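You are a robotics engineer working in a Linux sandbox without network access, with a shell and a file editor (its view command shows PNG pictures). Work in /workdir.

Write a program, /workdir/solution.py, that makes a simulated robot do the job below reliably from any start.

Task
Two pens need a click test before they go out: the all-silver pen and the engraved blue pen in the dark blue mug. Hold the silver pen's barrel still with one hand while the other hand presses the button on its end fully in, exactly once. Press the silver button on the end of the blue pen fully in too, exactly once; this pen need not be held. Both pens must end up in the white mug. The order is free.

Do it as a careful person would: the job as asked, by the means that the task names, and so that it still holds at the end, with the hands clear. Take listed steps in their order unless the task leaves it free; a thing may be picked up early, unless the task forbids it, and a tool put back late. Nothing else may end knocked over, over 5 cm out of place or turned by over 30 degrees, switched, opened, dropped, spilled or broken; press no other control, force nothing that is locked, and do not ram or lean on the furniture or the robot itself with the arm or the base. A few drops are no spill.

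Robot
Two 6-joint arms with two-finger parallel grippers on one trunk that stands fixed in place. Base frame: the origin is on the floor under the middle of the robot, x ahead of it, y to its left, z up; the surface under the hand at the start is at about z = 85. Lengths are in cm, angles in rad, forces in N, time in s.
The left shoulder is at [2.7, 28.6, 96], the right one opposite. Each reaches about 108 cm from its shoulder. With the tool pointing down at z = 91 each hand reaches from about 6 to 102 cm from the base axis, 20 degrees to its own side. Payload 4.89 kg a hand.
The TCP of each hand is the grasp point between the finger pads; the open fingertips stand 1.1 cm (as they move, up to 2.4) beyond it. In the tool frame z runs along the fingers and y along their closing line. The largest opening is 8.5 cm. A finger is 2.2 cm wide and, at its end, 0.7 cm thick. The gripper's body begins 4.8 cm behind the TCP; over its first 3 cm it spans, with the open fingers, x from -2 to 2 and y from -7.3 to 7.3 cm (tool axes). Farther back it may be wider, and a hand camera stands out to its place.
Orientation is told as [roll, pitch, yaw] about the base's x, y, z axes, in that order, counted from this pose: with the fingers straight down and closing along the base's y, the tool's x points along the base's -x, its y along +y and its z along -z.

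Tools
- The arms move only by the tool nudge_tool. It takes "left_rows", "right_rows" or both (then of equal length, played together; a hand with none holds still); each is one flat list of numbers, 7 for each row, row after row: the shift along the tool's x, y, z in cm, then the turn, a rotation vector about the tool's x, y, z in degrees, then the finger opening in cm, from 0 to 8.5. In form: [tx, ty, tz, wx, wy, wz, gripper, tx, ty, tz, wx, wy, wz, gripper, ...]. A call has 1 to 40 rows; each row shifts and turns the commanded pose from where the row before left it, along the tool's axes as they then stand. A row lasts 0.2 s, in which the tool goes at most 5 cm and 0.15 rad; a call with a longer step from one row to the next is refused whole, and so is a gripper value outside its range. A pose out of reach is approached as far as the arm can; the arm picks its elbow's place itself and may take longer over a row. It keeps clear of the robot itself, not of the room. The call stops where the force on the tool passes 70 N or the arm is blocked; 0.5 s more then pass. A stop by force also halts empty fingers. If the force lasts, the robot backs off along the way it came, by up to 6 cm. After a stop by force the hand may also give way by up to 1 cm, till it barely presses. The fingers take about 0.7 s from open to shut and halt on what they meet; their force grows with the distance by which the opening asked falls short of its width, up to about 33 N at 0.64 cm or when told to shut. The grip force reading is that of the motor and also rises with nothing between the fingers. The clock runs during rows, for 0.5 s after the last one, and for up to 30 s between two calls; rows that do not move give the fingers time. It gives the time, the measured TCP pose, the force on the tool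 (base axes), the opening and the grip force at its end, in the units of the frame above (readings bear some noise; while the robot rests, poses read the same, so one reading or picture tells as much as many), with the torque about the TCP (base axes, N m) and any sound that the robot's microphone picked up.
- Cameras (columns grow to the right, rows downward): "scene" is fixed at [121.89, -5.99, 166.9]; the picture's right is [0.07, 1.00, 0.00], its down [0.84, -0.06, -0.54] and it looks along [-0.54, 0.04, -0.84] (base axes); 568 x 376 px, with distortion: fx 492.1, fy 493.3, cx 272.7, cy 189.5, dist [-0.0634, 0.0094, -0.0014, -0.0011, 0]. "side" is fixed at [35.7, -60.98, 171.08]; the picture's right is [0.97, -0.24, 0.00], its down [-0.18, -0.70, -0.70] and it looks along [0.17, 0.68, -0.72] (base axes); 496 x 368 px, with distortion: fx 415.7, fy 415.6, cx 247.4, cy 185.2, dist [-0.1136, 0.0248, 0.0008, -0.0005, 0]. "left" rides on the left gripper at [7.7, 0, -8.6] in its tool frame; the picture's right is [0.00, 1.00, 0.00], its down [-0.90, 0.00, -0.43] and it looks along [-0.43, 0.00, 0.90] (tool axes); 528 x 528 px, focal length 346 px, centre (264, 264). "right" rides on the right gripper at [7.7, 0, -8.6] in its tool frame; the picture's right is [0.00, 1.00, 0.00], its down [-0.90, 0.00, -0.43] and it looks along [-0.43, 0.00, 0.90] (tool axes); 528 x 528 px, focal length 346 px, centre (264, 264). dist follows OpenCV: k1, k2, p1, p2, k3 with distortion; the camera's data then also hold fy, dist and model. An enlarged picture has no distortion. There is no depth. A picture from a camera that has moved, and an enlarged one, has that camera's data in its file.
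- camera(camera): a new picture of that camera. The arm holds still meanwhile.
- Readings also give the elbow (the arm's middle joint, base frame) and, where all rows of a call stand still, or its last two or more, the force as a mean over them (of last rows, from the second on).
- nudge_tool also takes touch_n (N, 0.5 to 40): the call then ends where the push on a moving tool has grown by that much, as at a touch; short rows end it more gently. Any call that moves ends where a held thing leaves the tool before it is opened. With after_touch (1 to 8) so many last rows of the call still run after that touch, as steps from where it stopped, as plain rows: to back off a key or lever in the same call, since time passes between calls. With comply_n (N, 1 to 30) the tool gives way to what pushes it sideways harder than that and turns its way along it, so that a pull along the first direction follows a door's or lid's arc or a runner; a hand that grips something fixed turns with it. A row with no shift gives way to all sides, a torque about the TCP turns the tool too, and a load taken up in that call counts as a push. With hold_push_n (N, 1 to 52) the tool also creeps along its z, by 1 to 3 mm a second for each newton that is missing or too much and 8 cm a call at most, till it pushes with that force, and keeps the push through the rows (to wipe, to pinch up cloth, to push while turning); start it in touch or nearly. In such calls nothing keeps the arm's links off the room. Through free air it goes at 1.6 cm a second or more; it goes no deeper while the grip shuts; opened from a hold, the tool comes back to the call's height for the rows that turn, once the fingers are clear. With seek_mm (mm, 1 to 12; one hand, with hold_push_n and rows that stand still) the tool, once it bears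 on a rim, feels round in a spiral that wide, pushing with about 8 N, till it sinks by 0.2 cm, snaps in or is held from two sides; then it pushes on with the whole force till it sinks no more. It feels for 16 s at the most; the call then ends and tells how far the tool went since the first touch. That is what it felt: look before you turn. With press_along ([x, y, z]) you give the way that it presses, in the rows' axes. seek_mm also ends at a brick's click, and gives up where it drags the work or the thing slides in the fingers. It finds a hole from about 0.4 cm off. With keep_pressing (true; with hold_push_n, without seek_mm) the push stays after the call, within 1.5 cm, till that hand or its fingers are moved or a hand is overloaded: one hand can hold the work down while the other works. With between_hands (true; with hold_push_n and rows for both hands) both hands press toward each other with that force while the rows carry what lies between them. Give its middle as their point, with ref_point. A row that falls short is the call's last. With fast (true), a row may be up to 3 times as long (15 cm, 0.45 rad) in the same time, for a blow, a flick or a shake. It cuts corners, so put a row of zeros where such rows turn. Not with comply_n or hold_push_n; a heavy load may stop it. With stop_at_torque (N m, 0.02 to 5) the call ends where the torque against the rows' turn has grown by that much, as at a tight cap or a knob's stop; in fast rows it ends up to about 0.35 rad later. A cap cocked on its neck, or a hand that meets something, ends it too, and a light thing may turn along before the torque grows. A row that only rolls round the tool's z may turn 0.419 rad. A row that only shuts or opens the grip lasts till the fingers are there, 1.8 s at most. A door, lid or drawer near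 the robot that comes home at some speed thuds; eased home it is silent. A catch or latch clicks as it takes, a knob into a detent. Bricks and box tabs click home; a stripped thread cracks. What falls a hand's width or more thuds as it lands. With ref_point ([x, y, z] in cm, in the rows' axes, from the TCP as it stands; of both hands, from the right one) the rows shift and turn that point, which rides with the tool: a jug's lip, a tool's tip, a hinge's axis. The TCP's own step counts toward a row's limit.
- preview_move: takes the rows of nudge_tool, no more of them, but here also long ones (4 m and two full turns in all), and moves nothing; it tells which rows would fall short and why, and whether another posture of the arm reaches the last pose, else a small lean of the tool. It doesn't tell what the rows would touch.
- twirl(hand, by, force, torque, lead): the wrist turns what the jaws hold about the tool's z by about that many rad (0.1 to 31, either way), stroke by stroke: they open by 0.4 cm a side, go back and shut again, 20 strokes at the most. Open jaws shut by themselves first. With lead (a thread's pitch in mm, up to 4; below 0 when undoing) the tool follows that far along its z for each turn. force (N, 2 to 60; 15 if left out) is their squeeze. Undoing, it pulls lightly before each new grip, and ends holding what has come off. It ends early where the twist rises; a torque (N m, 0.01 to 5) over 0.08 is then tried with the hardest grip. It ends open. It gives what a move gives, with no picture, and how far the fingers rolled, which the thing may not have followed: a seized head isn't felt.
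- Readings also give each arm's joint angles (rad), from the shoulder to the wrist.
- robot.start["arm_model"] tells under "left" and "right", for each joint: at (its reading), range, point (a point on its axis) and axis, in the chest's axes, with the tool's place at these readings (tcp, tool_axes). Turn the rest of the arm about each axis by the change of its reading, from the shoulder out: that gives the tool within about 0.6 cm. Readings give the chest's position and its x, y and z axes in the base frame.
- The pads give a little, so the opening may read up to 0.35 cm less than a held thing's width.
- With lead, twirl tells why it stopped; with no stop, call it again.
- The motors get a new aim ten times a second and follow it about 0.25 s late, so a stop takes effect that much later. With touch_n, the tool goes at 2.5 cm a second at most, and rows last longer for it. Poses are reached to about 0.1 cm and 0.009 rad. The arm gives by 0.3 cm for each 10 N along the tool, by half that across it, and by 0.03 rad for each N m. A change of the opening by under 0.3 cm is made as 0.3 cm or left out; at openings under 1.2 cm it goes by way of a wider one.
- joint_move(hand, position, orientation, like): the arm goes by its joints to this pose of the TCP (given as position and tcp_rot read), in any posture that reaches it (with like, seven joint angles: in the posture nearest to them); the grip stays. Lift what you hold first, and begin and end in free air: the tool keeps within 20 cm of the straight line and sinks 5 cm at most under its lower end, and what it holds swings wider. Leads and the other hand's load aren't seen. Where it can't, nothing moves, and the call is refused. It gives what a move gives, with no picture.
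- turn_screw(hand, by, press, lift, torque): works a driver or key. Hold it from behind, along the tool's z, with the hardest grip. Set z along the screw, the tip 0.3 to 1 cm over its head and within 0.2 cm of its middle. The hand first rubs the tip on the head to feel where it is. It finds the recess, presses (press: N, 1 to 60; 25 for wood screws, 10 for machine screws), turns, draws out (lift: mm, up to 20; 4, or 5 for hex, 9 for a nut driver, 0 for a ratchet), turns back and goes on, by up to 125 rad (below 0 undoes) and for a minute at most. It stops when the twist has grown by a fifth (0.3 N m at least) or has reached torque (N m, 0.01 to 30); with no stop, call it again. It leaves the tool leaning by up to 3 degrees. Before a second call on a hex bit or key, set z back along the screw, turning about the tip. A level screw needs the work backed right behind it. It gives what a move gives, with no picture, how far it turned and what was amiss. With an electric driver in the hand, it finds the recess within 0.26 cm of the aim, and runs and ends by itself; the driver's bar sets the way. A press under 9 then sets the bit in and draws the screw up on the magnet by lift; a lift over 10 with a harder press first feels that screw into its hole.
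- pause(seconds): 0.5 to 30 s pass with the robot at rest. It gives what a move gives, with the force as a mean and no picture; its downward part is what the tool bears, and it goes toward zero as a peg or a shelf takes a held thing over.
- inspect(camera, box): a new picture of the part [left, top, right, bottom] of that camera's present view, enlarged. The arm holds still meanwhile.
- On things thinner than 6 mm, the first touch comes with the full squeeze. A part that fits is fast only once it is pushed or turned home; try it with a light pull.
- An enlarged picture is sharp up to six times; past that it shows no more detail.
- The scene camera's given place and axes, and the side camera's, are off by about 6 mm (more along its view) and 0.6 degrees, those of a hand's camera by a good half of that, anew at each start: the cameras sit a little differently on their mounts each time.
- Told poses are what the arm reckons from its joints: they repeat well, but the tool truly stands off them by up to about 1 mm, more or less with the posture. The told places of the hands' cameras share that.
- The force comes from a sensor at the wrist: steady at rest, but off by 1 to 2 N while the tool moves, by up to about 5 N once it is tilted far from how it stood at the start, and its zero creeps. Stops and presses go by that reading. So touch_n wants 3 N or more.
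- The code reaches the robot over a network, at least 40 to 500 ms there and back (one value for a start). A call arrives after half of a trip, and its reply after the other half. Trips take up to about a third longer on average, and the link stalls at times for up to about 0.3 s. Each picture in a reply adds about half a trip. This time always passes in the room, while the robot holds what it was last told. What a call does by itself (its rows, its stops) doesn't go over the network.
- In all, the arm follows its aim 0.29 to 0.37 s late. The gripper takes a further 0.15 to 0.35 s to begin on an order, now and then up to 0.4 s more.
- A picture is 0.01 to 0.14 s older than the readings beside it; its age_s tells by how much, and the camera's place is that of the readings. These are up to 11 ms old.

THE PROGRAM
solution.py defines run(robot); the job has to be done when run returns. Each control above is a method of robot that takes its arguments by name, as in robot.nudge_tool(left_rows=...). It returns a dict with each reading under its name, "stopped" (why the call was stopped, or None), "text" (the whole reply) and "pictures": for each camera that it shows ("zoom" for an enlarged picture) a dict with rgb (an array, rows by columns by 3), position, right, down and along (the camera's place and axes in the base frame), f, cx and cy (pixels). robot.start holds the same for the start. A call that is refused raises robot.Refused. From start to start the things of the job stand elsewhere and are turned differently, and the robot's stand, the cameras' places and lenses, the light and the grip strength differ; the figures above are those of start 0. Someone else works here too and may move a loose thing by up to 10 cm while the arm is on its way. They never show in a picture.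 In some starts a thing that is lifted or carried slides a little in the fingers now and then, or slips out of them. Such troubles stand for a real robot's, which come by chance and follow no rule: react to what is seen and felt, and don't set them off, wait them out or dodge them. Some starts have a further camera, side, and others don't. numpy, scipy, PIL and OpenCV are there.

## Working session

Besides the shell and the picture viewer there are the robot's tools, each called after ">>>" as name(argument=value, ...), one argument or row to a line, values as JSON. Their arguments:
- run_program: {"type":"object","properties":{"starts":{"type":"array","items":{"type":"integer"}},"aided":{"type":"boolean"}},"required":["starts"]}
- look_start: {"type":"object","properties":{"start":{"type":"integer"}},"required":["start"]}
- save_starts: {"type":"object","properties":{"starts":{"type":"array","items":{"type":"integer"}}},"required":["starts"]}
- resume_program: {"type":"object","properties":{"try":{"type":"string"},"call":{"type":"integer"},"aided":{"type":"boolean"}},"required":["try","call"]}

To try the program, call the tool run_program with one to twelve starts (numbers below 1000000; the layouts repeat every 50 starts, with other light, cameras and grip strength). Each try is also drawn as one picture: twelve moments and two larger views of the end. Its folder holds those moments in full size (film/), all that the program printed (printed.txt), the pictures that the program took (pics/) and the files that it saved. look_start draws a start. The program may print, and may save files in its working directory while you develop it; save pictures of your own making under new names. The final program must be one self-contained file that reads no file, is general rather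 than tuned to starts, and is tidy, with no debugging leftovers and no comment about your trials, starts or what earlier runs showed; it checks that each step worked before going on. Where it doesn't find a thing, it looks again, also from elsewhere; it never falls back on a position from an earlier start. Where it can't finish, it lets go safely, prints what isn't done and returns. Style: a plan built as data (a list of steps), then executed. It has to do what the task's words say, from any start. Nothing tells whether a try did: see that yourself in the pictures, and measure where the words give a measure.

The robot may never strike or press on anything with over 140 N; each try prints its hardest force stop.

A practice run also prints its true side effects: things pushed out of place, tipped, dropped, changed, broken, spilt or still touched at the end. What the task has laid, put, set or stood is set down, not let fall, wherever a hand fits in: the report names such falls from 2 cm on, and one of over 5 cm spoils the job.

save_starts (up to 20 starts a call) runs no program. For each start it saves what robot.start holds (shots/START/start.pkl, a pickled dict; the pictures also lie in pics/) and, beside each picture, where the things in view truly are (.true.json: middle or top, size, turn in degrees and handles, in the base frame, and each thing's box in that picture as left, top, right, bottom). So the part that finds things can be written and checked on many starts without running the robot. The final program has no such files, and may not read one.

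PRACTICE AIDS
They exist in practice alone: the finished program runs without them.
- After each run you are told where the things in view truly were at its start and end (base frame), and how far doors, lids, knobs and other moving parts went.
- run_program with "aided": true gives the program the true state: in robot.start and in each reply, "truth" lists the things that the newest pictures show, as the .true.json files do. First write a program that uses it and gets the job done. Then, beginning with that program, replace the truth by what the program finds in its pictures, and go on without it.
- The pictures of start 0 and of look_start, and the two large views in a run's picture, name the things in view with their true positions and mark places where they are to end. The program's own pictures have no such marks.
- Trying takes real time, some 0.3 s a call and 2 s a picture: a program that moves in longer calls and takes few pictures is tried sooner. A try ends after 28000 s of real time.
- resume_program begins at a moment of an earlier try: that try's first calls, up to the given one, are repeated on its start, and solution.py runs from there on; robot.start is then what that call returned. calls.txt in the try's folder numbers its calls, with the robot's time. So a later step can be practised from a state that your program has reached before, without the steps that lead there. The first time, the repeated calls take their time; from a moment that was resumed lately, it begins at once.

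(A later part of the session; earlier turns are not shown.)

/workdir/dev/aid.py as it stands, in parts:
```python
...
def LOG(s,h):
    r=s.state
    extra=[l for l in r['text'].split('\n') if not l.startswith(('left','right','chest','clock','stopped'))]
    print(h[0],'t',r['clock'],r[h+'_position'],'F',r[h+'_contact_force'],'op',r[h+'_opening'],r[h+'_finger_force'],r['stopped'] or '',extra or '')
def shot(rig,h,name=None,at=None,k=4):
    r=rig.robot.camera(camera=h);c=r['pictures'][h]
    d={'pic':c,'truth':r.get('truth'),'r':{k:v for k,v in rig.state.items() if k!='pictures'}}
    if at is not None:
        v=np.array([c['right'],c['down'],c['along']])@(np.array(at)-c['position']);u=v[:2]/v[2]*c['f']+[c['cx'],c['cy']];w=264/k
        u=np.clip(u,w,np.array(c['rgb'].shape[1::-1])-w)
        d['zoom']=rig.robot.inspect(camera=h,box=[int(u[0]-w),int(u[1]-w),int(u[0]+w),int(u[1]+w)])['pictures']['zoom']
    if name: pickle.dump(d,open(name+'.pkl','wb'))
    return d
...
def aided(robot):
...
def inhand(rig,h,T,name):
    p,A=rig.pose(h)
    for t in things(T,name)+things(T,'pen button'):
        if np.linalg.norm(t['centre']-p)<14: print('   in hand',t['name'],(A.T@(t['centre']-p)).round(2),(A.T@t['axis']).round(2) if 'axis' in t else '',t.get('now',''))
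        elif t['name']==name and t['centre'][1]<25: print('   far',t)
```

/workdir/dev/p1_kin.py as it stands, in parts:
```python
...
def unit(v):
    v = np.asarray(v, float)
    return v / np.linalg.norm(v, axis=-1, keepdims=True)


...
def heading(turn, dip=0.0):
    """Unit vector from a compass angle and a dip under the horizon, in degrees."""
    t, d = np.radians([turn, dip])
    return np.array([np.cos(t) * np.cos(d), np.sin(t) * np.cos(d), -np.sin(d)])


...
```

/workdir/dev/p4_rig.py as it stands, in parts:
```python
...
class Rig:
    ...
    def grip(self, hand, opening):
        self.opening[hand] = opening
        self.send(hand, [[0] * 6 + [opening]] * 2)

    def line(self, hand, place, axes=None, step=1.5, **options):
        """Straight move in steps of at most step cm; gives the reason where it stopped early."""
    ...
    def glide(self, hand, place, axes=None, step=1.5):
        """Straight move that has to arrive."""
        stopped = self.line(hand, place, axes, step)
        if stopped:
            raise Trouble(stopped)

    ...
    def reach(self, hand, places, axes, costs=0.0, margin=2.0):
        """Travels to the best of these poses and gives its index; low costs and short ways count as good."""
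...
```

>>> run_program(
  starts=[0],
  aided=true,
)

```text
start 0: the program ran to its end; ended at 34 s after 27 calls; force stops 0; side effects: pen is still touched; picture: runs/008_start0/film.png
truly, at the start (base frame, cm): blank ballpoint pen middle [83.7, -13.1, 85.7], turned 90.0 degrees; mug middle [42.2, 0.7, 89.7], turned -175.0 degrees; pen button middle [97.1, 1.6, 97.0], slid to -0.0 (shut 0.0, open 0.5); engraved ballpoint pen middle [95.1, 4.3, 91.1], turned 31.0 degrees; narrow hinged door middle [62.9, -49.9, 132.1], turned to 125.0 degrees (shut 0.0, open 127.0)
truly, at the end (base frame, cm): blank ballpoint pen middle [83.7, -13.1, 85.7], turned 90.0 degrees; pen button middle [76.8, -13.1, 85.5], slid to -0.0 (shut 0.0, open 0.5); mug middle [42.2, 0.7, 89.7], turned -175.0 degrees; pen button middle [62.1, -13.3, 112.0], slid to -0.0 (shut 0.0, open 0.5); engraved ballpoint pen middle [60.2, -10.6, 106.0], turned 30.0 degrees; blank ballpoint pen middle [69.9, 35.4, 86.2], turned 90.0 degrees; blank ballpoint pen middle [69.9, 38.6, 86.2], turned -90.0 degrees; pen tray middle [70.5, 40.0, 85.5], turned -90.0 degrees; blank ballpoint pen middle [69.9, 41.4, 86.2], turned 90.0 degrees; narrow hinged door middle [62.9, -49.9, 132.1], turned to 125.0 degrees (shut 0.0, open 127.0); mug middle [93.1, 5.0, 90.2], turned -89.0 degrees
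truly, parts that move: pen button slides from 0 (shut) to 5 (open) mm: -0 at the start, -0 to -0 on the way, -0 at the end; narrow hinged door turns from 0 (shut) to 127 (open) degrees: 125 at the start, 125 to 125 on the way, 125 at the end; side hatch slides from 0 (shut) to 289 (open) mm: 289 at the start, 289 to 289 on the way, 289 at the end; emergency stop slides from 0 (shut) to 8 (open) mm: 0 at the start, 0 to 0 on the way, 0 at the end; start button slides from 0 (shut) to 5 (open) mm: -0 at the start, -0 to -0 on the way, -0 at the end
l t 4.3 [43.95, 28.05, 107.99] F [0.3, -0.2, 0.9] op 8.53 0.2  
t 18.67628989060911
r t 8.0 [64.69, -16.28, 109.24] F [0.7, 0.3, 0.6] op 2.65 0.1  
r t 11.5 [79.6, -6.92, 102.45] F [-0.7, 0.8, 1.3] op 2.65 0.0  
r t 15.2 [97.76, -1.75, 103.68] F [-2.8, 2.9, 0.2] op 2.65 0.1  
r t 16.9 [96.25, 0.77, 98.36] F [-1.9, 1.1, 0.4] op 2.65 0.0  
r t 18.4 [96.02, 1.16, 97.64] F [-1.7, 1.1, 1.7] op 2.65 0.0  
r t 20.1 [96.02, 1.16, 97.66] F [-1.9, 1.2, 1.9] op 0.99 33.6  
   in hand engraved ballpoint pen [-6.57  0.06  3.35]  
   in hand pen button [-0.04  0.03  1.34] [-0.95  0.    0.33] -0.0
r t 21.7 [96.69, -0.04, 100.06] F [-2.0, 1.4, 0.9] op 0.99 33.4  
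   in hand engraved ballpoint pen [-6.53  0.06  3.39]  
   in hand pen button [-0.04  0.03  1.36] [-0.94  0.    0.33] -0.0
r t 24.1 [93.03, -2.89, 109.98] F [-1.3, 1.4, 0.0] op 0.99 33.0  
   in hand engraved ballpoint pen [-6.58  0.11  3.33]  
   in hand pen button [0.03 0.04 1.28] [-0.95  0.    0.33] -0.0
r t 25.7 [87.94, -10.74, 107.52] F [-0.8, 2.3, 0.6] op 0.99 32.9  
   in hand engraved ballpoint pen [-6.51  0.13  3.28]  
   in hand pen button [ 0.04 -0.04  1.26] [-0.94  0.    0.32] -0.0
r t 27.3 [81.02, -18.84, 107.55] F [-2.3, 1.0, 0.7] op 0.99 32.7  
   in hand engraved ballpoint pen [-6.49  0.16  3.36]  
   in hand pen button [0.07 0.07 1.26] [-0.94  0.    0.33] -0.0
r t 29.1 [70.97, -13.85, 112.43] F [-1.2, 1.2, 0.1] op 0.99 32.5  
   in hand engraved ballpoint pen [-6.52  0.08  3.29]  
   in hand pen button [ 0.02 -0.05  1.24] [-0.94 -0.    0.33] -0.0
r t 31.1 [57.97, -3.67, 112.61] F [-1.7, 1.2, 0.9] op 0.99 32.4  
   in hand engraved ballpoint pen [-6.54  0.05  3.32]  
   in hand pen button [ 0.08 -0.06  1.32] [-0.95 -0.    0.33] -0.0
r t 32.7 [51.02, -8.9, 112.51] F [-1.9, 2.2, 0.8] op 0.99 32.8  
   in hand engraved ballpoint pen [-6.48  0.05  3.37]  
   in hand pen button [ 0.05 -0.1   1.29] [-0.95 -0.    0.32] -0.0
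r t 34.3 [61.02, -13.78, 112.6] F [-2.1, 1.7, 0.8] op 0.99 32.5  
   in hand engraved ballpoint pen [-6.56  0.09  3.37]  
   in hand pen button [-0.02 -0.03  1.32] [-0.95  0.01  0.33] -0.0
```

```bash
cd /workdir; cat > solution.py <<'E'
import sys;sys.path.insert(0,'/workdir/dev')
from aid import *
def run(robot):
    sys.stdout=open('log.txt','w',buffering=1)
    rig,off=aided(robot);h='right'
    a=unit([.26,-.42,.87]);top=off+np.array([97.1,1.6,97.0])-.55*a
    rig.reach('left',[off+[46,28,108]],[aim(heading(-60,45),[0,0,-1])])
    rig.opening[h]=2.6
    A=aim(heading(22,27),a)
    tcp=top-.65*a-A@[-1.1,0,1.7]
    rig.reach(h,[tcp+7*a-3*A[:,2]],[A],margin=1.0)
    T=shot(rig,h,'g0',top,3)['truth']
    print('ALL',[(t['name'],(t['centre']-off).round(1).tolist()) for t in T if t['centre'][1]-off[1]<15 and 'door' not in t['name']])
    rig.glide(h,tcp+1*a,A)
    rig.glide(h,tcp,A,.3)
    rig.grip(h,0)
    inhand(rig,h,shot(rig,h,'g1',top,2)['truth'],'engraved ballpoint pen')
    try:
        rig.glide(h,tcp+3*a,A,1)
        inhand(rig,h,shot(rig,h)['truth'],'engraved ballpoint pen')
        rig.glide(h,tcp+[-4,-4,12.5],A,1.5)
        inhand(rig,h,shot(rig,h)['truth'],'engraved ballpoint pen')
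        for p in ([-10,-12,10],[-25,-12,14],[-38,-5,15],[-45,-10,15],[-35,-12,15],[-45,-5,15]):
            rig.glide(h,tcp+p,A,3)
            inhand(rig,h,shot(rig,h)['truth'],'engraved ballpoint pen')
    except Trouble as e:
        print('TROUBLE',e)
        robot.pause(seconds=2)
        inhand(rig,h,shot(rig,h,'lost')['truth'],'engraved ballpoint pen')
E
```

```text
(no output)
```

>>> run_program(
  starts=[1,2,3,4,5,6,7,8],
  aided=true,
)

```text
start 1: the program crashed; ended at 0 s after 0 calls; force stops 0; side effects: none; picture: runs/009_start1/film.png
truly, at the start (base frame, cm): blank ballpoint pen middle [73.7, -8.2, 85.7], turned 90.0 degrees; pen button middle [66.8, -8.1, 85.5], slid to -0.0 (shut 0.0, open 0.5); mug middle [31.5, 4.7, 89.7], turned 124.0 degrees; pen button middle [87.1, 6.5, 97.0], slid to -0.0 (shut 0.0, open 0.5); engraved ballpoint pen middle [85.1, 9.3, 91.1], turned 31.0 degrees; narrow hinged door middle [52.9, -44.9, 132.1], turned to 125.0 degrees (shut 0.0, open 127.0); side hatch middle [84.9, 24.3, 133.6], slid to 28.9 (shut 0.0, open 28.9)
truly, at the end (base frame, cm): blank ballpoint pen middle [73.7, -8.2, 85.7], turned 90.0 degrees; pen button middle [66.8, -8.1, 85.5], slid to -0.0 (shut 0.0, open 0.5); mug middle [31.5, 4.7, 89.7], turned 124.0 degrees; pen button middle [87.1, 6.5, 97.0], slid to -0.0 (shut 0.0, open 0.5); engraved ballpoint pen middle [85.1, 9.3, 91.1], turned 31.0 degrees; narrow hinged door middle [52.9, -44.9, 132.1], turned to 125.0 degrees (shut 0.0, open 127.0); side hatch middle [84.9, 24.3, 133.6], slid to 28.9 (shut 0.0, open 28.9)
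truly, parts that move: pen button slides from 0 (shut) to 5 (open) mm: -0 at the start, -0 to -0 on the way, -0 at the end; narrow hinged door turns from 0 (shut) to 127 (open) degrees: 125 at the start, 125 to 125 on the way, 125 at the end; side hatch slides from 0 (shut) to 289 (open) mm: 289 at the start, 289 to 289 on the way, 289 at the end
Traceback (most recent call last):
  File "solution.py", line 7, in run
    rig.reach('left',[off+[46,28,108]],[aim(heading(-60,45),[0,0,-1])])
    ~~~~~~~~~^^^^^^^^^^^^^^^^^^^^^^^^^^^^^^^^^^^^^^^^^^^^^^^^^^^^^^^^^^
  File "<string>", line 117, in reach
aid.Trouble: no clear pose for the left arm

start 2: the program ran to its end; ended at 38 s after 26 calls; force stops 0; side effects: pen is still touched; picture: runs/009_start2/film.png
truly, at the start (base frame, cm): blank ballpoint pen middle [83.7, -13.2, 85.7], turned 90.0 degrees; mug middle [42.6, -28.2, 89.7], turned -16.0 degrees; engraved ballpoint pen middle [95.1, 4.3, 91.1], turned 31.0 degrees; narrow hinged door middle [62.9, -49.9, 132.1], turned to 125.0 degrees (shut 0.0, open 127.0)
truly, at the end (base frame, cm): blank ballpoint pen middle [83.7, -13.2, 85.7], turned 90.0 degrees; pen button middle [76.8, -13.1, 85.5], slid to -0.0 (shut 0.0, open 0.5); mug middle [42.6, -28.2, 89.7], turned -16.0 degrees; pen button middle [52.0, -3.4, 112.1], slid to -0.0 (shut 0.0, open 0.5); engraved ballpoint pen middle [50.4, -0.5, 106.1], turned 26.0 degrees; blank ballpoint pen middle [69.9, 35.4, 86.2], turned 90.0 degrees; blank ballpoint pen middle [69.9, 38.5, 86.2], turned -90.0 degrees; pen tray middle [70.5, 40.0, 85.5], turned -90.0 degrees; blank ballpoint pen middle [69.9, 41.4, 86.2], turned 90.0 degrees; aluminium name plate middle [83.5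, 29.5, 85.1], turned -2.0 degrees; pen case lid middle [66.8, 61.0, 86.9], turned to -0.0 degrees (shut 0.0, open 100.0)
truly, parts that move: narrow hinged door turns from 0 (shut) to 127 (open) degrees: 125 at the start, 125 to 125 on the way, 125 at the end; pen case lid turns from 0 (shut) to 100 (open) degrees: -0 at the start, -0 to -0 on the way, -0 at the end; side hatch slides from 0 (shut) to 289 (open) mm: 289 at the start, 289 to 289 on the way, 289 at the end; pen button slides from 0 (shut) to 5 (open) mm: -0 at the start, -0 to -0 on the way, -0 at the end

start 3: the program ran to its end; ended at 35 s after 26 calls; force stops 0; side effects: pen is still touched; picture: runs/009_start3/film.png
truly, at the start (base frame, cm): blank ballpoint pen middle [88.7, -23.1, 85.7], turned 90.0 degrees; mug middle [63.0, -13.1, 89.7], turned -72.0 degrees; engraved ballpoint pen middle [100.1, -5.7, 91.1], turned 31.0 degrees; narrow hinged door middle [67.9, -59.9, 132.1], turned to 125.0 degrees (shut 0.0, open 127.0)
truly, at the end (base frame, cm): blank ballpoint pen middle [88.7, -23.1, 85.7], turned 90.0 degrees; pen button middle [81.8, -23.1, 85.5], slid to -0.0 (shut 0.0, open 0.5); mug middle [63.0, -13.1, 89.7], turned -72.0 degrees; pen button middle [56.9, -13.6, 112.1], slid to -0.0 (shut 0.0, open 0.5); engraved ballpoint pen middle [55.4, -10.6, 106.1], turned 22.0 degrees; blank ballpoint pen middle [74.9, 25.4, 86.2], turned 90.0 degrees; blank ballpoint pen middle [74.9, 28.6, 86.2], turned -90.0 degrees; pen tray middle [75.5, 30.0, 85.5], turned -90.0 degrees; blank ballpoint pen middle [74.9, 31.4, 86.2], turned 90.0 degrees; aluminium name plate middle [88.5, 19.5, 85.1], turned -2.0 degrees; pen case lid middle [71.8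, 51.0, 86.9], turned to -0.0 degrees (shut 0.0, open 100.0)
truly, parts that move: narrow hinged door turns from 0 (shut) to 127 (open) degrees: 125 at the start, 125 to 125 on the way, 125 at the end; pen case lid turns from 0 (shut) to 100 (open) degrees: -0 at the start, -0 to -0 on the way, -0 at the end; side hatch slides from 0 (shut) to 289 (open) mm: 289 at the start, 289 to 289 on the way, 289 at the end; pen button slides from 0 (shut) to 5 (open) mm: -0 at the start, -0 to -0 on the way, -0 at the end; start button slides from 0 (shut) to 5 (open) mm: -0 at the start, -0 to -0 on the way, -0 at the end

start 4: the program ran to its end; ended at 36 s after 27 calls; force stops 0; side effects: pen is still touched; picture: runs/009_start4/film.png
truly, at the start (base frame, cm): blank ballpoint pen middle [83.7, -18.1, 85.7], turned 90.0 degrees; mug middle [55.1, -24.6, 89.7], turned -109.0 degrees; pen button middle [97.1, -3.4, 97.0], slid to -0.0 (shut 0.0, open 0.5); engraved ballpoint pen middle [95.1, -0.7, 91.1], turned 31.0 degrees; narrow hinged door middle [62.9, -54.9, 132.1], turned to 125.0 degrees (shut 0.0, open 127.0)
truly, at the end (base frame, cm): blank ballpoint pen middle [83.7, -18.1, 85.7], turned 90.0 degrees; pen button middle [76.8, -18.1, 85.5], slid to -0.0 (shut 0.0, open 0.5); mug middle [55.1, -24.6, 89.7], turned -109.0 degrees; pen button middle [52.0, -8.4, 112.0], slid to -0.0 (shut 0.0, open 0.5); engraved ballpoint pen middle [50.4, -5.5, 106.0], turned 24.0 degrees; blank ballpoint pen middle [69.9, 30.4, 86.2], turned 90.0 degrees; blank ballpoint pen middle [69.9, 33.6, 86.2], turned -90.0 degrees; pen tray middle [70.5, 35.0, 85.5], turned -90.0 degrees; blank ballpoint pen middle [69.9, 36.4, 86.2], turned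 90.0 degrees; aluminium name plate middle [83.5, 24.5, 85.1], turned -2.0 degrees; pen case lid middle [66.8, 56.0, 86.9], turned to -0.0 degrees (shut 0.0, open 100.0)
truly, parts that move: pen button slides from 0 (shut) to 5 (open) mm: -0 at the start, -0 to -0 on the way, -0 at the end; narrow hinged door turns from 0 (shut) to 127 (open) degrees: 125 at the start, 125 to 125 on the way, 125 at the end; pen case lid turns from 0 (shut) to 100 (open) degrees: -0 at the start, -0 to -0 on the way, -0 at the end; side hatch slides from 0 (shut) to 289 (open) mm: 289 at the start, 289 to 289 on the way, 289 at the end; emergency stop slides from 0 (shut) to 8 (open) mm: 0 at the start, 0 to 0 on the way, 0 at the end; start button slides from 0 (shut) to 5 (open) mm: -0 at the start, -0 to -0 on the way, -0 at the end

start 5: the program ran to its end; ended at 34 s after 27 calls; force stops 0; side effects: pen is still touched; picture: runs/009_start5/film.png
truly, at the start (base frame, cm): blank ballpoint pen middle [83.7, -18.1, 85.7], turned 90.0 degrees; mug middle [55.5, -8.1, 89.7], turned 87.0 degrees; pen button middle [97.1, -3.4, 97.0], slid to -0.0 (shut 0.0, open 0.5); engraved ballpoint pen middle [95.1, -0.7, 91.1], turned 31.0 degrees; narrow hinged door middle [62.9, -54.9, 132.1], turned to 125.0 degrees (shut 0.0, open 127.0)
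truly, at the end (base frame, cm): blank ballpoint pen middle [83.7, -18.1, 85.7], turned 90.0 degrees; pen button middle [76.8, -18.1, 85.5], slid to -0.0 (shut 0.0, open 0.5); mug middle [55.5, -8.1, 89.7], turned 87.0 degrees; pen button middle [51.8, -8.5, 112.1], slid to -0.0 (shut 0.0, open 0.5); engraved ballpoint pen middle [50.4, -5.6, 106.0], turned 26.0 degrees; blank ballpoint pen middle [69.9, 30.4, 86.2], turned 90.0 degrees; blank ballpoint pen middle [69.9, 33.6, 86.2], turned -90.0 degrees; pen tray middle [70.5, 35.0, 85.5], turned -90.0 degrees; blank ballpoint pen middle [69.9, 36.4, 86.2], turned 90.0 degrees; aluminium name plate middle [83.5, 24.5, 85.1], turned -2.0 degrees; pen case lid middle [66.8, 56.0, 86.9], turned to -0.0 degrees (shut 0.0, open 100.0)
truly, parts that move: pen button slides from 0 (shut) to 5 (open) mm: -0 at the start, -0 to -0 on the way, -0 at the end; narrow hinged door turns from 0 (shut) to 127 (open) degrees: 125 at the start, 125 to 125 on the way, 125 at the end; pen case lid turns from 0 (shut) to 100 (open) degrees: -0 at the start, -0 to -0 on the way, -0 at the end; side hatch slides from 0 (shut) to 289 (open) mm: 289 at the start, 289 to 289 on the way, 289 at the end; start button slides from 0 (shut) to 5 (open) mm: -0 at the start, -0 to -0 on the way, -0 at the end

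start 6: the program ran to its end; ended at 32 s after 26 calls; force stops 0; side effects: pen is still touched; picture: runs/009_start6/film.png
truly, at the start (base frame, cm): blank ballpoint pen middle [88.7, -18.2, 85.7], turned 90.0 degrees; mug middle [47.4, -17.2, 89.7], turned 15.0 degrees; engraved ballpoint pen middle [100.1, -0.7, 91.1], turned 31.0 degrees; narrow hinged door middle [67.9, -54.9, 132.1], turned to 125.0 degrees (shut 0.0, open 127.0)
truly, at the end (base frame, cm): blank ballpoint pen middle [88.7, -18.2, 85.7], turned 90.0 degrees; pen button middle [81.8, -18.1, 85.5], slid to -0.0 (shut 0.0, open 0.5); mug middle [47.4, -17.2, 89.7], turned 15.0 degrees; pen button middle [56.9, -8.4, 112.0], slid to -0.0 (shut 0.0, open 0.5); engraved ballpoint pen middle [55.4, -5.6, 106.0], turned 26.0 degrees; blank ballpoint pen middle [74.9, 30.4, 86.2], turned 90.0 degrees; blank ballpoint pen middle [74.9, 33.5, 86.2], turned -90.0 degrees; pen tray middle [75.5, 35.0, 85.5], turned -90.0 degrees; blank ballpoint pen middle [74.9, 36.4, 86.2], turned 90.0 degrees; aluminium name plate middle [88.5, 24.5, 85.1], turned -2.0 degrees; pen case lid middle [71.8, 56.0, 86.9], turned to -0.0 degrees (shut 0.0, open 100.0)
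truly, parts that move: narrow hinged door turns from 0 (shut) to 127 (open) degrees: 125 at the start, 125 to 125 on the way, 125 at the end; pen case lid turns from 0 (shut) to 100 (open) degrees: -0 at the start, -0 to -0 on the way, -0 at the end; side hatch slides from 0 (shut) to 289 (open) mm: 289 at the start, 289 to 289 on the way, 289 at the end; emergency stop slides from 0 (shut) to 8 (open) mm: 0 at the start, 0 to 0 on the way, 0 at the end; pen button slides from 0 (shut) to 5 (open) mm: -0 at the start, -0 to -0 on the way, -0 at the end; start button slides from 0 (shut) to 5 (open) mm: -0 at the start, -0 to -0 on the way, -0 at the end

start 7: the program ran to its end; ended at 37 s after 27 calls; force stops 0; side effects: pen is still touched; picture: runs/009_start7/film.png
truly, at the start (base frame, cm): blank ballpoint pen middle [88.7, -18.2, 85.7], turned 90.0 degrees; mug middle [51.0, -36.8, 89.7], turned -23.0 degrees; engraved ballpoint pen middle [100.1, -0.7, 91.1], turned 31.0 degrees; narrow hinged door middle [67.9, -54.9, 132.1], turned to 125.0 degrees (shut 0.0, open 127.0)
truly, at the end (base frame, cm): blank ballpoint pen middle [88.7, -18.2, 85.7], turned 90.0 degrees; pen button middle [81.8, -18.1, 85.5], slid to -0.0 (shut 0.0, open 0.5); mug middle [51.0, -36.8, 89.7], turned -23.0 degrees; pen button middle [57.0, -8.4, 112.0], slid to -0.0 (shut 0.0, open 0.5); engraved ballpoint pen middle [55.4, -5.5, 106.0], turned 23.0 degrees; blank ballpoint pen middle [74.9, 30.4, 86.2], turned 90.0 degrees; blank ballpoint pen middle [74.9, 33.5, 86.2], turned -90.0 degrees; pen tray middle [75.5, 35.0, 85.5], turned -90.0 degrees; blank ballpoint pen middle [74.9, 36.4, 86.2], turned 90.0 degrees; pen case lid middle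 [71.8, 56.0, 86.9], turned to -0.0 degrees (shut 0.0, open 100.0)
truly, parts that move: narrow hinged door turns from 0 (shut) to 127 (open) degrees: 125 at the start, 125 to 125 on the way, 125 at the end; pen case lid turns from 0 (shut) to 100 (open) degrees: -0 at the start, -0 to -0 on the way, -0 at the end; side hatch slides from 0 (shut) to 289 (open) mm: 289 at the start, 289 to 289 on the way, 289 at the end; pen button slides from 0 (shut) to 5 (open) mm: -0 at the start, -0 to -0 on the way, -0 at the end

start 8: the program ran to its end; ended at 44 s after 26 calls; force stops 0; side effects: pen is still touched; picture: runs/009_start8/film.png
truly, at the start (base frame, cm): blank ballpoint pen middle [83.7, -13.2, 85.7], turned 90.0 degrees; pen button middle [76.8, -13.1, 85.5], slid to -0.0 (shut 0.0, open 0.5); mug middle [52.0, -9.2, 89.7], turned -103.0 degrees; pen button middle [97.1, 1.5, 97.0], slid to -0.0 (shut 0.0, open 0.5); engraved ballpoint pen middle [95.1, 4.3, 91.1], turned 31.0 degrees; narrow hinged door middle [62.9, -49.9, 132.1], turned to 125.0 degrees (shut 0.0, open 127.0); blank ballpoint pen middle [69.9, 35.4, 86.2], turned 90.0 degrees; blank ballpoint pen middle [69.9, 38.5, 86.2], turned -90.0 degrees; pen tray middle [70.5, 40.0, 85.5], turned -90.0 degrees; blank ballpoint pen middle [69.9, 41.4, 86.2], turned 90.0 degrees; side hatch middle [94.9, 19.3, 133.6], slid to 28.9 (shut 0.0, open 28.9)
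truly, at the end (base frame, cm): blank ballpoint pen middle [83.7, -13.2, 85.7], turned 90.0 degrees; pen button middle [76.8, -13.1, 85.5], slid to -0.0 (shut 0.0, open 0.5); mug middle [52.0, -9.2, 89.7], turned -103.0 degrees; pen button middle [52.0, -3.3, 112.0], slid to -0.0 (shut 0.0, open 0.5); engraved ballpoint pen middle [50.4, -0.4, 106.0], turned 26.0 degrees; blank ballpoint pen middle [69.9, 35.4, 86.2], turned 90.0 degrees; blank ballpoint pen middle [69.9, 38.5, 86.2], turned -90.0 degrees; pen tray middle [70.5, 40.0, 85.5], turned -90.0 degrees; blank ballpoint pen middle [69.9, 41.4, 86.2], turned 90.0 degrees; aluminium name plate middle [83.5, 29.5, 85.1], turned -2.0 degrees; pen case lid middle [66.8, 61.0, 86.9], turned to -0.0 degrees (shut 0.0, open 100.0)
truly, parts that move: pen button slides from 0 (shut) to 5 (open) mm: -0 at the start, -0 to -0 on the way, -0 at the end; narrow hinged door turns from 0 (shut) to 127 (open) degrees: 125 at the start, 125 to 125 on the way, 125 at the end; side hatch slides from 0 (shut) to 289 (open) mm: 289 at the start, 289 to 289 on the way, 289 at the end; pen case lid turns from 0 (shut) to 100 (open) degrees: -0 at the start, -0 to -0 on the way, -0 at the end
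```

```bash
cd /workdir; for s in 2 3 4 5 6 7 8; do echo "== $s: $(grep -c . runs/009_start$s/log.txt)"; grep 'in hand pen button' runs/009_start$s/log.txt | sed -n '1p;3p;$p' | cut -c22-; grep -E 'heard|TROUBLE|\[.[a-z]' runs/009_start$s/log.txt | grep -v ALL; done
```

```text
== 2: 33
 [0.11 0.02 1.25] [-0.94  0.    0.32] -0.0
 [0.12 0.   1.23] [-0.93 -0.    0.37] -0.0
 [ 0.08 -0.    1.21] [-0.93 -0.    0.38] -0.0
== 3: 33
 [-0.03  0.24  1.2 ] [-0.95 -0.03  0.32] -0.0
 [-0.07  0.19  1.06] [-0.92 -0.01  0.39] -0.0
 [-0.    0.15  1.12] [-0.92 -0.01  0.4 ] -0.0
== 4: 34
 [0.03 0.07 1.26] [-0.94 -0.02  0.33] -0.0
 [-0.04  0.03  1.2 ] [-0.93 -0.02  0.38] -0.0
 [-0.01  0.    1.21] [-0.93 -0.01  0.38] -0.0
== 5: 34
 [-0.04  0.01  1.25] [-0.95 -0.    0.31] -0.0
 [-0.07 -0.02  1.09] [-0.92 -0.    0.4 ] -0.0
 [0.01 0.01 1.07] [-0.91 -0.    0.4 ] -0.0
== 6: 33
 [0.04 0.01 1.23] [-0.95  0.01  0.32] -0.0
 [-0.06  0.03  1.16] [-0.92  0.01  0.39] -0.0
 [-0.06 -0.    1.19] [-0.92  0.    0.39] -0.0
== 7: 34
 [-0.01  0.06  1.2 ] [-0.94 -0.02  0.32] -0.0
 [-0.06  0.14  1.14] [-0.92 -0.01  0.38] -0.0
 [0.02 0.02 1.18] [-0.92 -0.01  0.38] -0.0
== 8: 33
 [-0.01  0.1   1.3 ] [-0.94 -0.02  0.32] -0.0
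 [-0.05  0.05  1.25] [-0.93 -0.01  0.37] -0.0
 [-0.01  0.05  1.26] [-0.93 -0.01  0.37] -0.0
```

```bash
cd /workdir; cat > dev/p3_view.py <<'E'
# ---------------------------------------------------------------- pictures


class View:
    """One picture of a hand camera, in which outlines of known shapes can be scored."""

    def __init__(self, picture, shift=0.0, covering=None):
        self.rgb = np.asarray(picture["rgb"], np.float32)
        self.position = np.asarray(picture["position"], float) + shift
        self.axes = np.array([picture["right"], picture["down"], picture["along"]], float)
        self.f, self.centre = picture["f"], np.array([picture["cx"], picture["cy"]])
        self.free = np.ones(self.rgb.shape[:2], np.float32)
        self.tensors = {}
        if covering is not None:
            self.cover(*covering)

    def cover(self, centres, radii):
        """Marks the pixels that these balls (parts of the robot) may hide."""
        height, width = self.free.shape
        v, u = np.mgrid[2:height:4, 2:width:4]
        centres = centres - self.position
        distance = np.linalg.norm(centres, axis=1)
        around = distance > radii + 0.5
        cosines = self.rays(np.stack([u, v], axis=-1)) @ unit(centres[around]).T
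        hidden = (cosines > np.sqrt(1 - (radii[around] / distance[around]) ** 2)).any(-1)
        self.free = cv2.resize((~hidden).astype(np.float32), (width, height))

    def rays(self, pixels):
        flat = (np.asarray(pixels, float) - self.centre) / self.f
        return unit(flat @ self.axes[:2] + self.axes[2])

    def on_level(self, pixels, z):
        rays = self.rays(pixels)
        return self.position + rays * (z - self.position[2]) / rays[..., 2:]

    def project(self, points):
        local = (points - self.position) @ self.axes.T
        return local[..., :2] * self.f / np.maximum(local[..., 2:], 1e-3) + self.centre

    @staticmethod
    def sample(image, pixels):
        flat = np.clip(pixels.reshape(-1, 2) - 0.5, -9, 9000).astype(np.float32)
        padded = np.resize(flat, (len(flat) // 1024 + 1, 1024, 2))
        values = cv2.remap(image, padded, None, cv2.INTER_LINEAR)
        return values.reshape(-1, *image.shape[2:])[:len(flat)].reshape(pixels.shape[:-1] + image.shape[2:])

    def colour(self, points):
        return self.sample(self.rgb, self.project(points))

    def tensor(self, blur):
        """Edge strength (0 to 1) by doubled direction, and the free mask, at a blur in pixels."""
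        blur = 1.4 ** np.round(np.log(max(blur, 0.8)) / np.log(1.4))
        if blur not in self.tensors:
            image = cv2.GaussianBlur(np.log(self.rgb + 20), (0, 0), blur)
            gx, gy = (cv2.Sobel(image, cv2.CV_32F, *d, scale=blur / 8) for d in ((1, 0), (0, 1)))
            xx, yy, xy = (gx * gx).mean(2), (gy * gy).mean(2), (gx * gy).mean(2)
            size = np.sqrt(xx + yy) + 1e-6
            scale = self.free / (size * (size + 0.015 + 2 * np.median(size)))
            self.tensors[blur] = np.dstack([(xx - yy) * scale, 2 * xy * scale, self.free]).astype(np.float32)
        return self.tensors[blur]

    def edges(self, points, tangents, slack):
        """How well edges run through the points along the tangents (within slack cm), and which points show."""
        pixels = self.project(points)
        way = self.project(points + 0.05 * tangents) - pixels
        dx, dy = way[..., 0], way[..., 1]
        distance = np.linalg.norm(points.reshape(-1, 3)[::37].mean(0) - self.position)
        t = self.sample(self.tensor(slack * self.f / distance), pixels)
        return (t[..., 0] * (dy * dy - dx * dx) - 2 * t[..., 1] * dx * dy) / (dx * dx + dy * dy + 1e-9), t[..., 2]


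def match(views, outline, slack):
    """Mean edge support, per guess, of outline(view) = (points, tangents, weights); unseen parts count little."""
    support = weight = 0.0
    for view in views:
        points, tangents, weights = outline(view)
        edges, free = view.edges(points, tangents, slack)
        support = support + (edges * weights).sum(-1)
        weight = weight + ((0.75 * free + 0.25) * weights).sum(-1)
    return support / (weight + 1e-6)


def climb(score, guess, spread, slack, finest):
    """Improves a guess by ever smaller clouds of trials; score(trials, slack) rates them. Gives guess and rating."""
    rng = np.random.default_rng(0)
    guess, spread = np.asarray(guess, float), np.asarray(spread, float)
    for shrink in 0.72 ** np.arange(11):
        trials = guess + spread * shrink * rng.normal(size=(60 * len(guess), len(guess)))
        trials[0] = guess
        order = np.argsort(-score(trials, max(finest, slack * shrink)))
        guess = trials[order[:4]].mean(0)
    return guess, float(score(guess[None], finest)[0])


def grid(*ranges):
    return np.stack(np.meshgrid(*ranges, indexing="ij"), axis=-1).reshape(-1, len(ranges))


def segments(pairs, spacing):
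    """Points and tangents along straight edges."""
    points, tangents = [], []
    for a, b in np.asarray(pairs, float):
        count = max(2, int(np.linalg.norm(b - a) / spacing))
        points += list(a + (b - a) * (np.arange(count)[:, None] + 0.5) / count)
        tangents += [unit(b - a)] * count
    return np.array(points), np.array(tangents)


def mount_shift(picture, place, axes, opening):
    """How far (tool axes) a hand camera sits off its told place, from where its open finger pads show."""
    tip, root, x = 1.1, -2.6, FINGER_HALF
    pairs = []
    for side in (-1, 1):
        inner, outer = side * opening / 2, side * (opening / 2 + FINGER_THICK)
        pairs += [((x, y, root), (x, y, tip)) for y in (inner, outer)] + [((-x, inner, root), (-x, inner, tip))]
        pairs += [((x, inner, z), (x, outer, z)) for z in (root, tip)] * 2 + [((x, inner, tip), (-x, inner, tip))]
    points, tangents = segments(pairs, 0.3)
    view = View(picture)

    def score(shifts, slack):
        moved = place + (points - shifts[:, None]) @ axes.T
        return match([view], lambda _: (moved, tangents @ axes.T, np.ones(len(points))), slack)

    trials = grid(*[np.arange(-0.9, 0.91, 0.12)] * 3)
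    shift, rating = climb(score, trials[np.argmax(score(trials, 0.08))], [0.1] * 3, 0.08, 0.03)
    return shift, rating


E
cat > dev/load.py <<'E'
import pickle,os,sys,json,glob,time
for f in sorted(glob.glob('/workdir/dev/p[0-9]*_*.py')): exec(compile(open(f).read(),f,'exec'))
def start(s): return pickle.load(open(f'/workdir/shots/{s}/start.pkl','rb'))
def truth(s): return json.load(open(f'/workdir/shots/{s}/pics/000_scene.true.json'))['things']
def offs(T):
    p=[t for t in T if t['name']=='narrow hinged door'][0]['pivot']
    return np.array([p[0]-67.2,p[1]+44.8,0])
def posef(r,h): return np.array(r[h+'_position'],float),Rotation.from_euler('xyz',r[h+'_tcp_rot']).as_matrix()@DOWNWARD
def save(p,im): cv2.imwrite(p,np.clip(im,0,255).astype(np.uint8)[...,::-1])
def rect(view,z,x0,x1,y0,y1,res):
    X,Y=np.meshgrid(np.arange(x0,x1,res),np.arange(y0,y1,res));return view.colour(np.dstack([X,Y,0*X+z]))
E
cat > /tmp/t.py <<'E'
exec(open('/workdir/dev/load.py').read())
S=[]
for s in range(40):
    d=start(s)
    for h in ('left','right'):
        sh,r=mount_shift(d['pictures'][h],*posef(d,h),d[h+'_opening']);S.append([*sh,r])
S=np.array(S);print('mean',S.mean(0).round(3),'sd',S.std(0).round(3),'max',abs(S).max(0).round(2),'min r',np.sort(S[:,3])[:5].round(2));np.save('/tmp/S.npy',S)
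print(S[:2].round(2))
d=start(0);sh=S[1,:3];ims=[]
for n in ('s2','s1','b1'):
    P=pickle.load(open(f'runs/005_start0/{n}.pkl','rb'));print(n,mount_shift(P['pic'],*posef(P['r'],'right'),8.53))
    v=View(P['zoom' if n!='b1' else 'pic'],posef(P['r'],'right')[1]@sh)
    im=rect(v,85.5,75,91,-14.6,-11.6,0.0125).copy()
    for x in range(75,91): cv2.line(im,((x-75)*80,0),((x-75)*80,15),(255,255,0));cv2.putText(im,str(x),((x-75)*80+2,25),0,.4,(255,255,0))
    for y in (-.5,0,.5): cv2.line(im,(0,int((y+1.5)*80)),(30,int((y+1.5)*80)),(255,255,0));cv2.line(im,(1250,int((y+1.5)*80)),(1280,int((y+1.5)*80)),(255,255,0))
    ims.append(im*1.4)
save('v/m.png',np.vstack(ims))
E
time python3 /tmp/t.py
```

```text
mean [-0.014  0.02   0.159  0.57 ] sd [0.245 0.228 0.347 0.056] max [0.56 0.47 0.95 0.71] min r [0.47 0.47 0.48 0.48 0.48]
[[ 0.26  0.2   0.15  0.51]
 [-0.25  0.12  0.05  0.51]]
s2 (array([-0.2680231 ,  0.10877019, -0.18965965]), 0.6300594709135794)
s1 (array([-0.24767476,  0.10321922,  0.08280699]), 0.5293292624328825)
b1 (array([ 0.03222164, -0.04095817,  0.10175699]), 0.5576649322390963)
real	0m13.213s
user	0m12.214s
sys	0m1.173s
```

View /workdir/v/m.png

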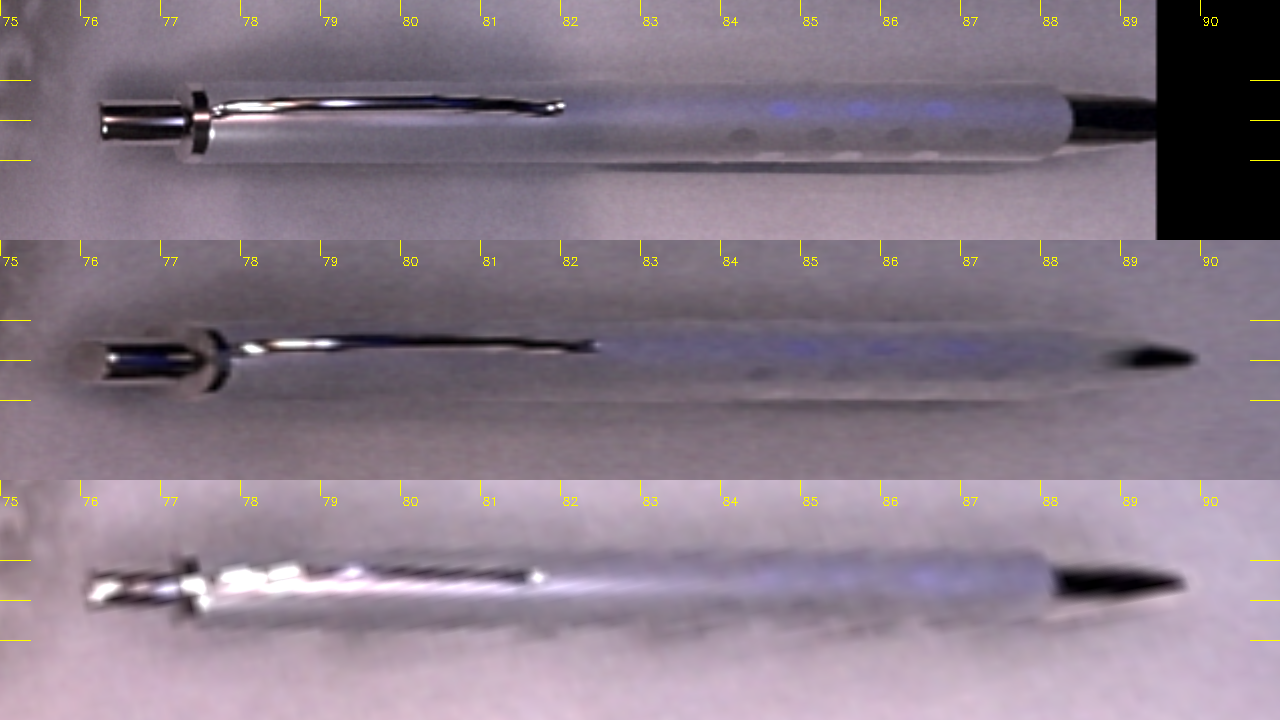

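```bash
cd /workdir; cat > /tmp/t.py <<'E'
exec(open('/workdir/dev/load.py').read())
O=[]
for s in range(40):
    d=start(s)
    for h in ('left','right'):
        p,A=posef(d,h);c=d['pictures'][h];O.append([*(A.T@(c['position']-p)),*(A.T@c['along']),*(A.T@c['right'])])
O=np.array(O);print(O.mean(0).round(3),O.std(0).round(3))
ims=[]
for n in ('s2','s1','b1','b2'):
    P=pickle.load(open(f'runs/005_start0/{n}.pkl','rb'));p,A=posef(P['r'],'right');c=P['pic'];print((A.T@(c['position']-p)).round(2),P['r']['right_opening'])
    sh,r=mount_shift(c,p,A,8.53)
    v=View(c,A@sh);k=3
    im=cv2.resize(v.rgb,None,fx=k,fy=k,interpolation=cv2.INTER_CUBIC)*1.5
    for side in(-1,1):
        for q in [(x,side*y,z) for x in (1.1,-1.1) for y in (4.265,4.965) for z in (1.1,-2.6)]:
            u=v.project(p+A@q)*k;cv2.circle(im,tuple(u.astype(int)),3,(0,255,0),-1)
    ims.append(np.hstack([im[300*k:470*k,40*k:160*k],im[300*k:470*k,368*k:488*k]]))
save('v/m.png',np.vstack([np.hstack(ims[:2]),np.hstack(ims[2:])]))
E
python3 /tmp/t.py
```

```text
[ 7.691 -0.01  -8.592 -0.43  -0.     0.903 -0.     1.     0.   ] [0.097 0.099 0.042 0.001 0.001 0.    0.001 0.    0.001]
[ 7.81 -0.05 -8.48] 8.53
[ 7.84 -0.05 -8.6 ] 8.53
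[ 7.57  0.09 -8.64] 8.53
[ 7.55 -0.01 -8.73] 8.53
```

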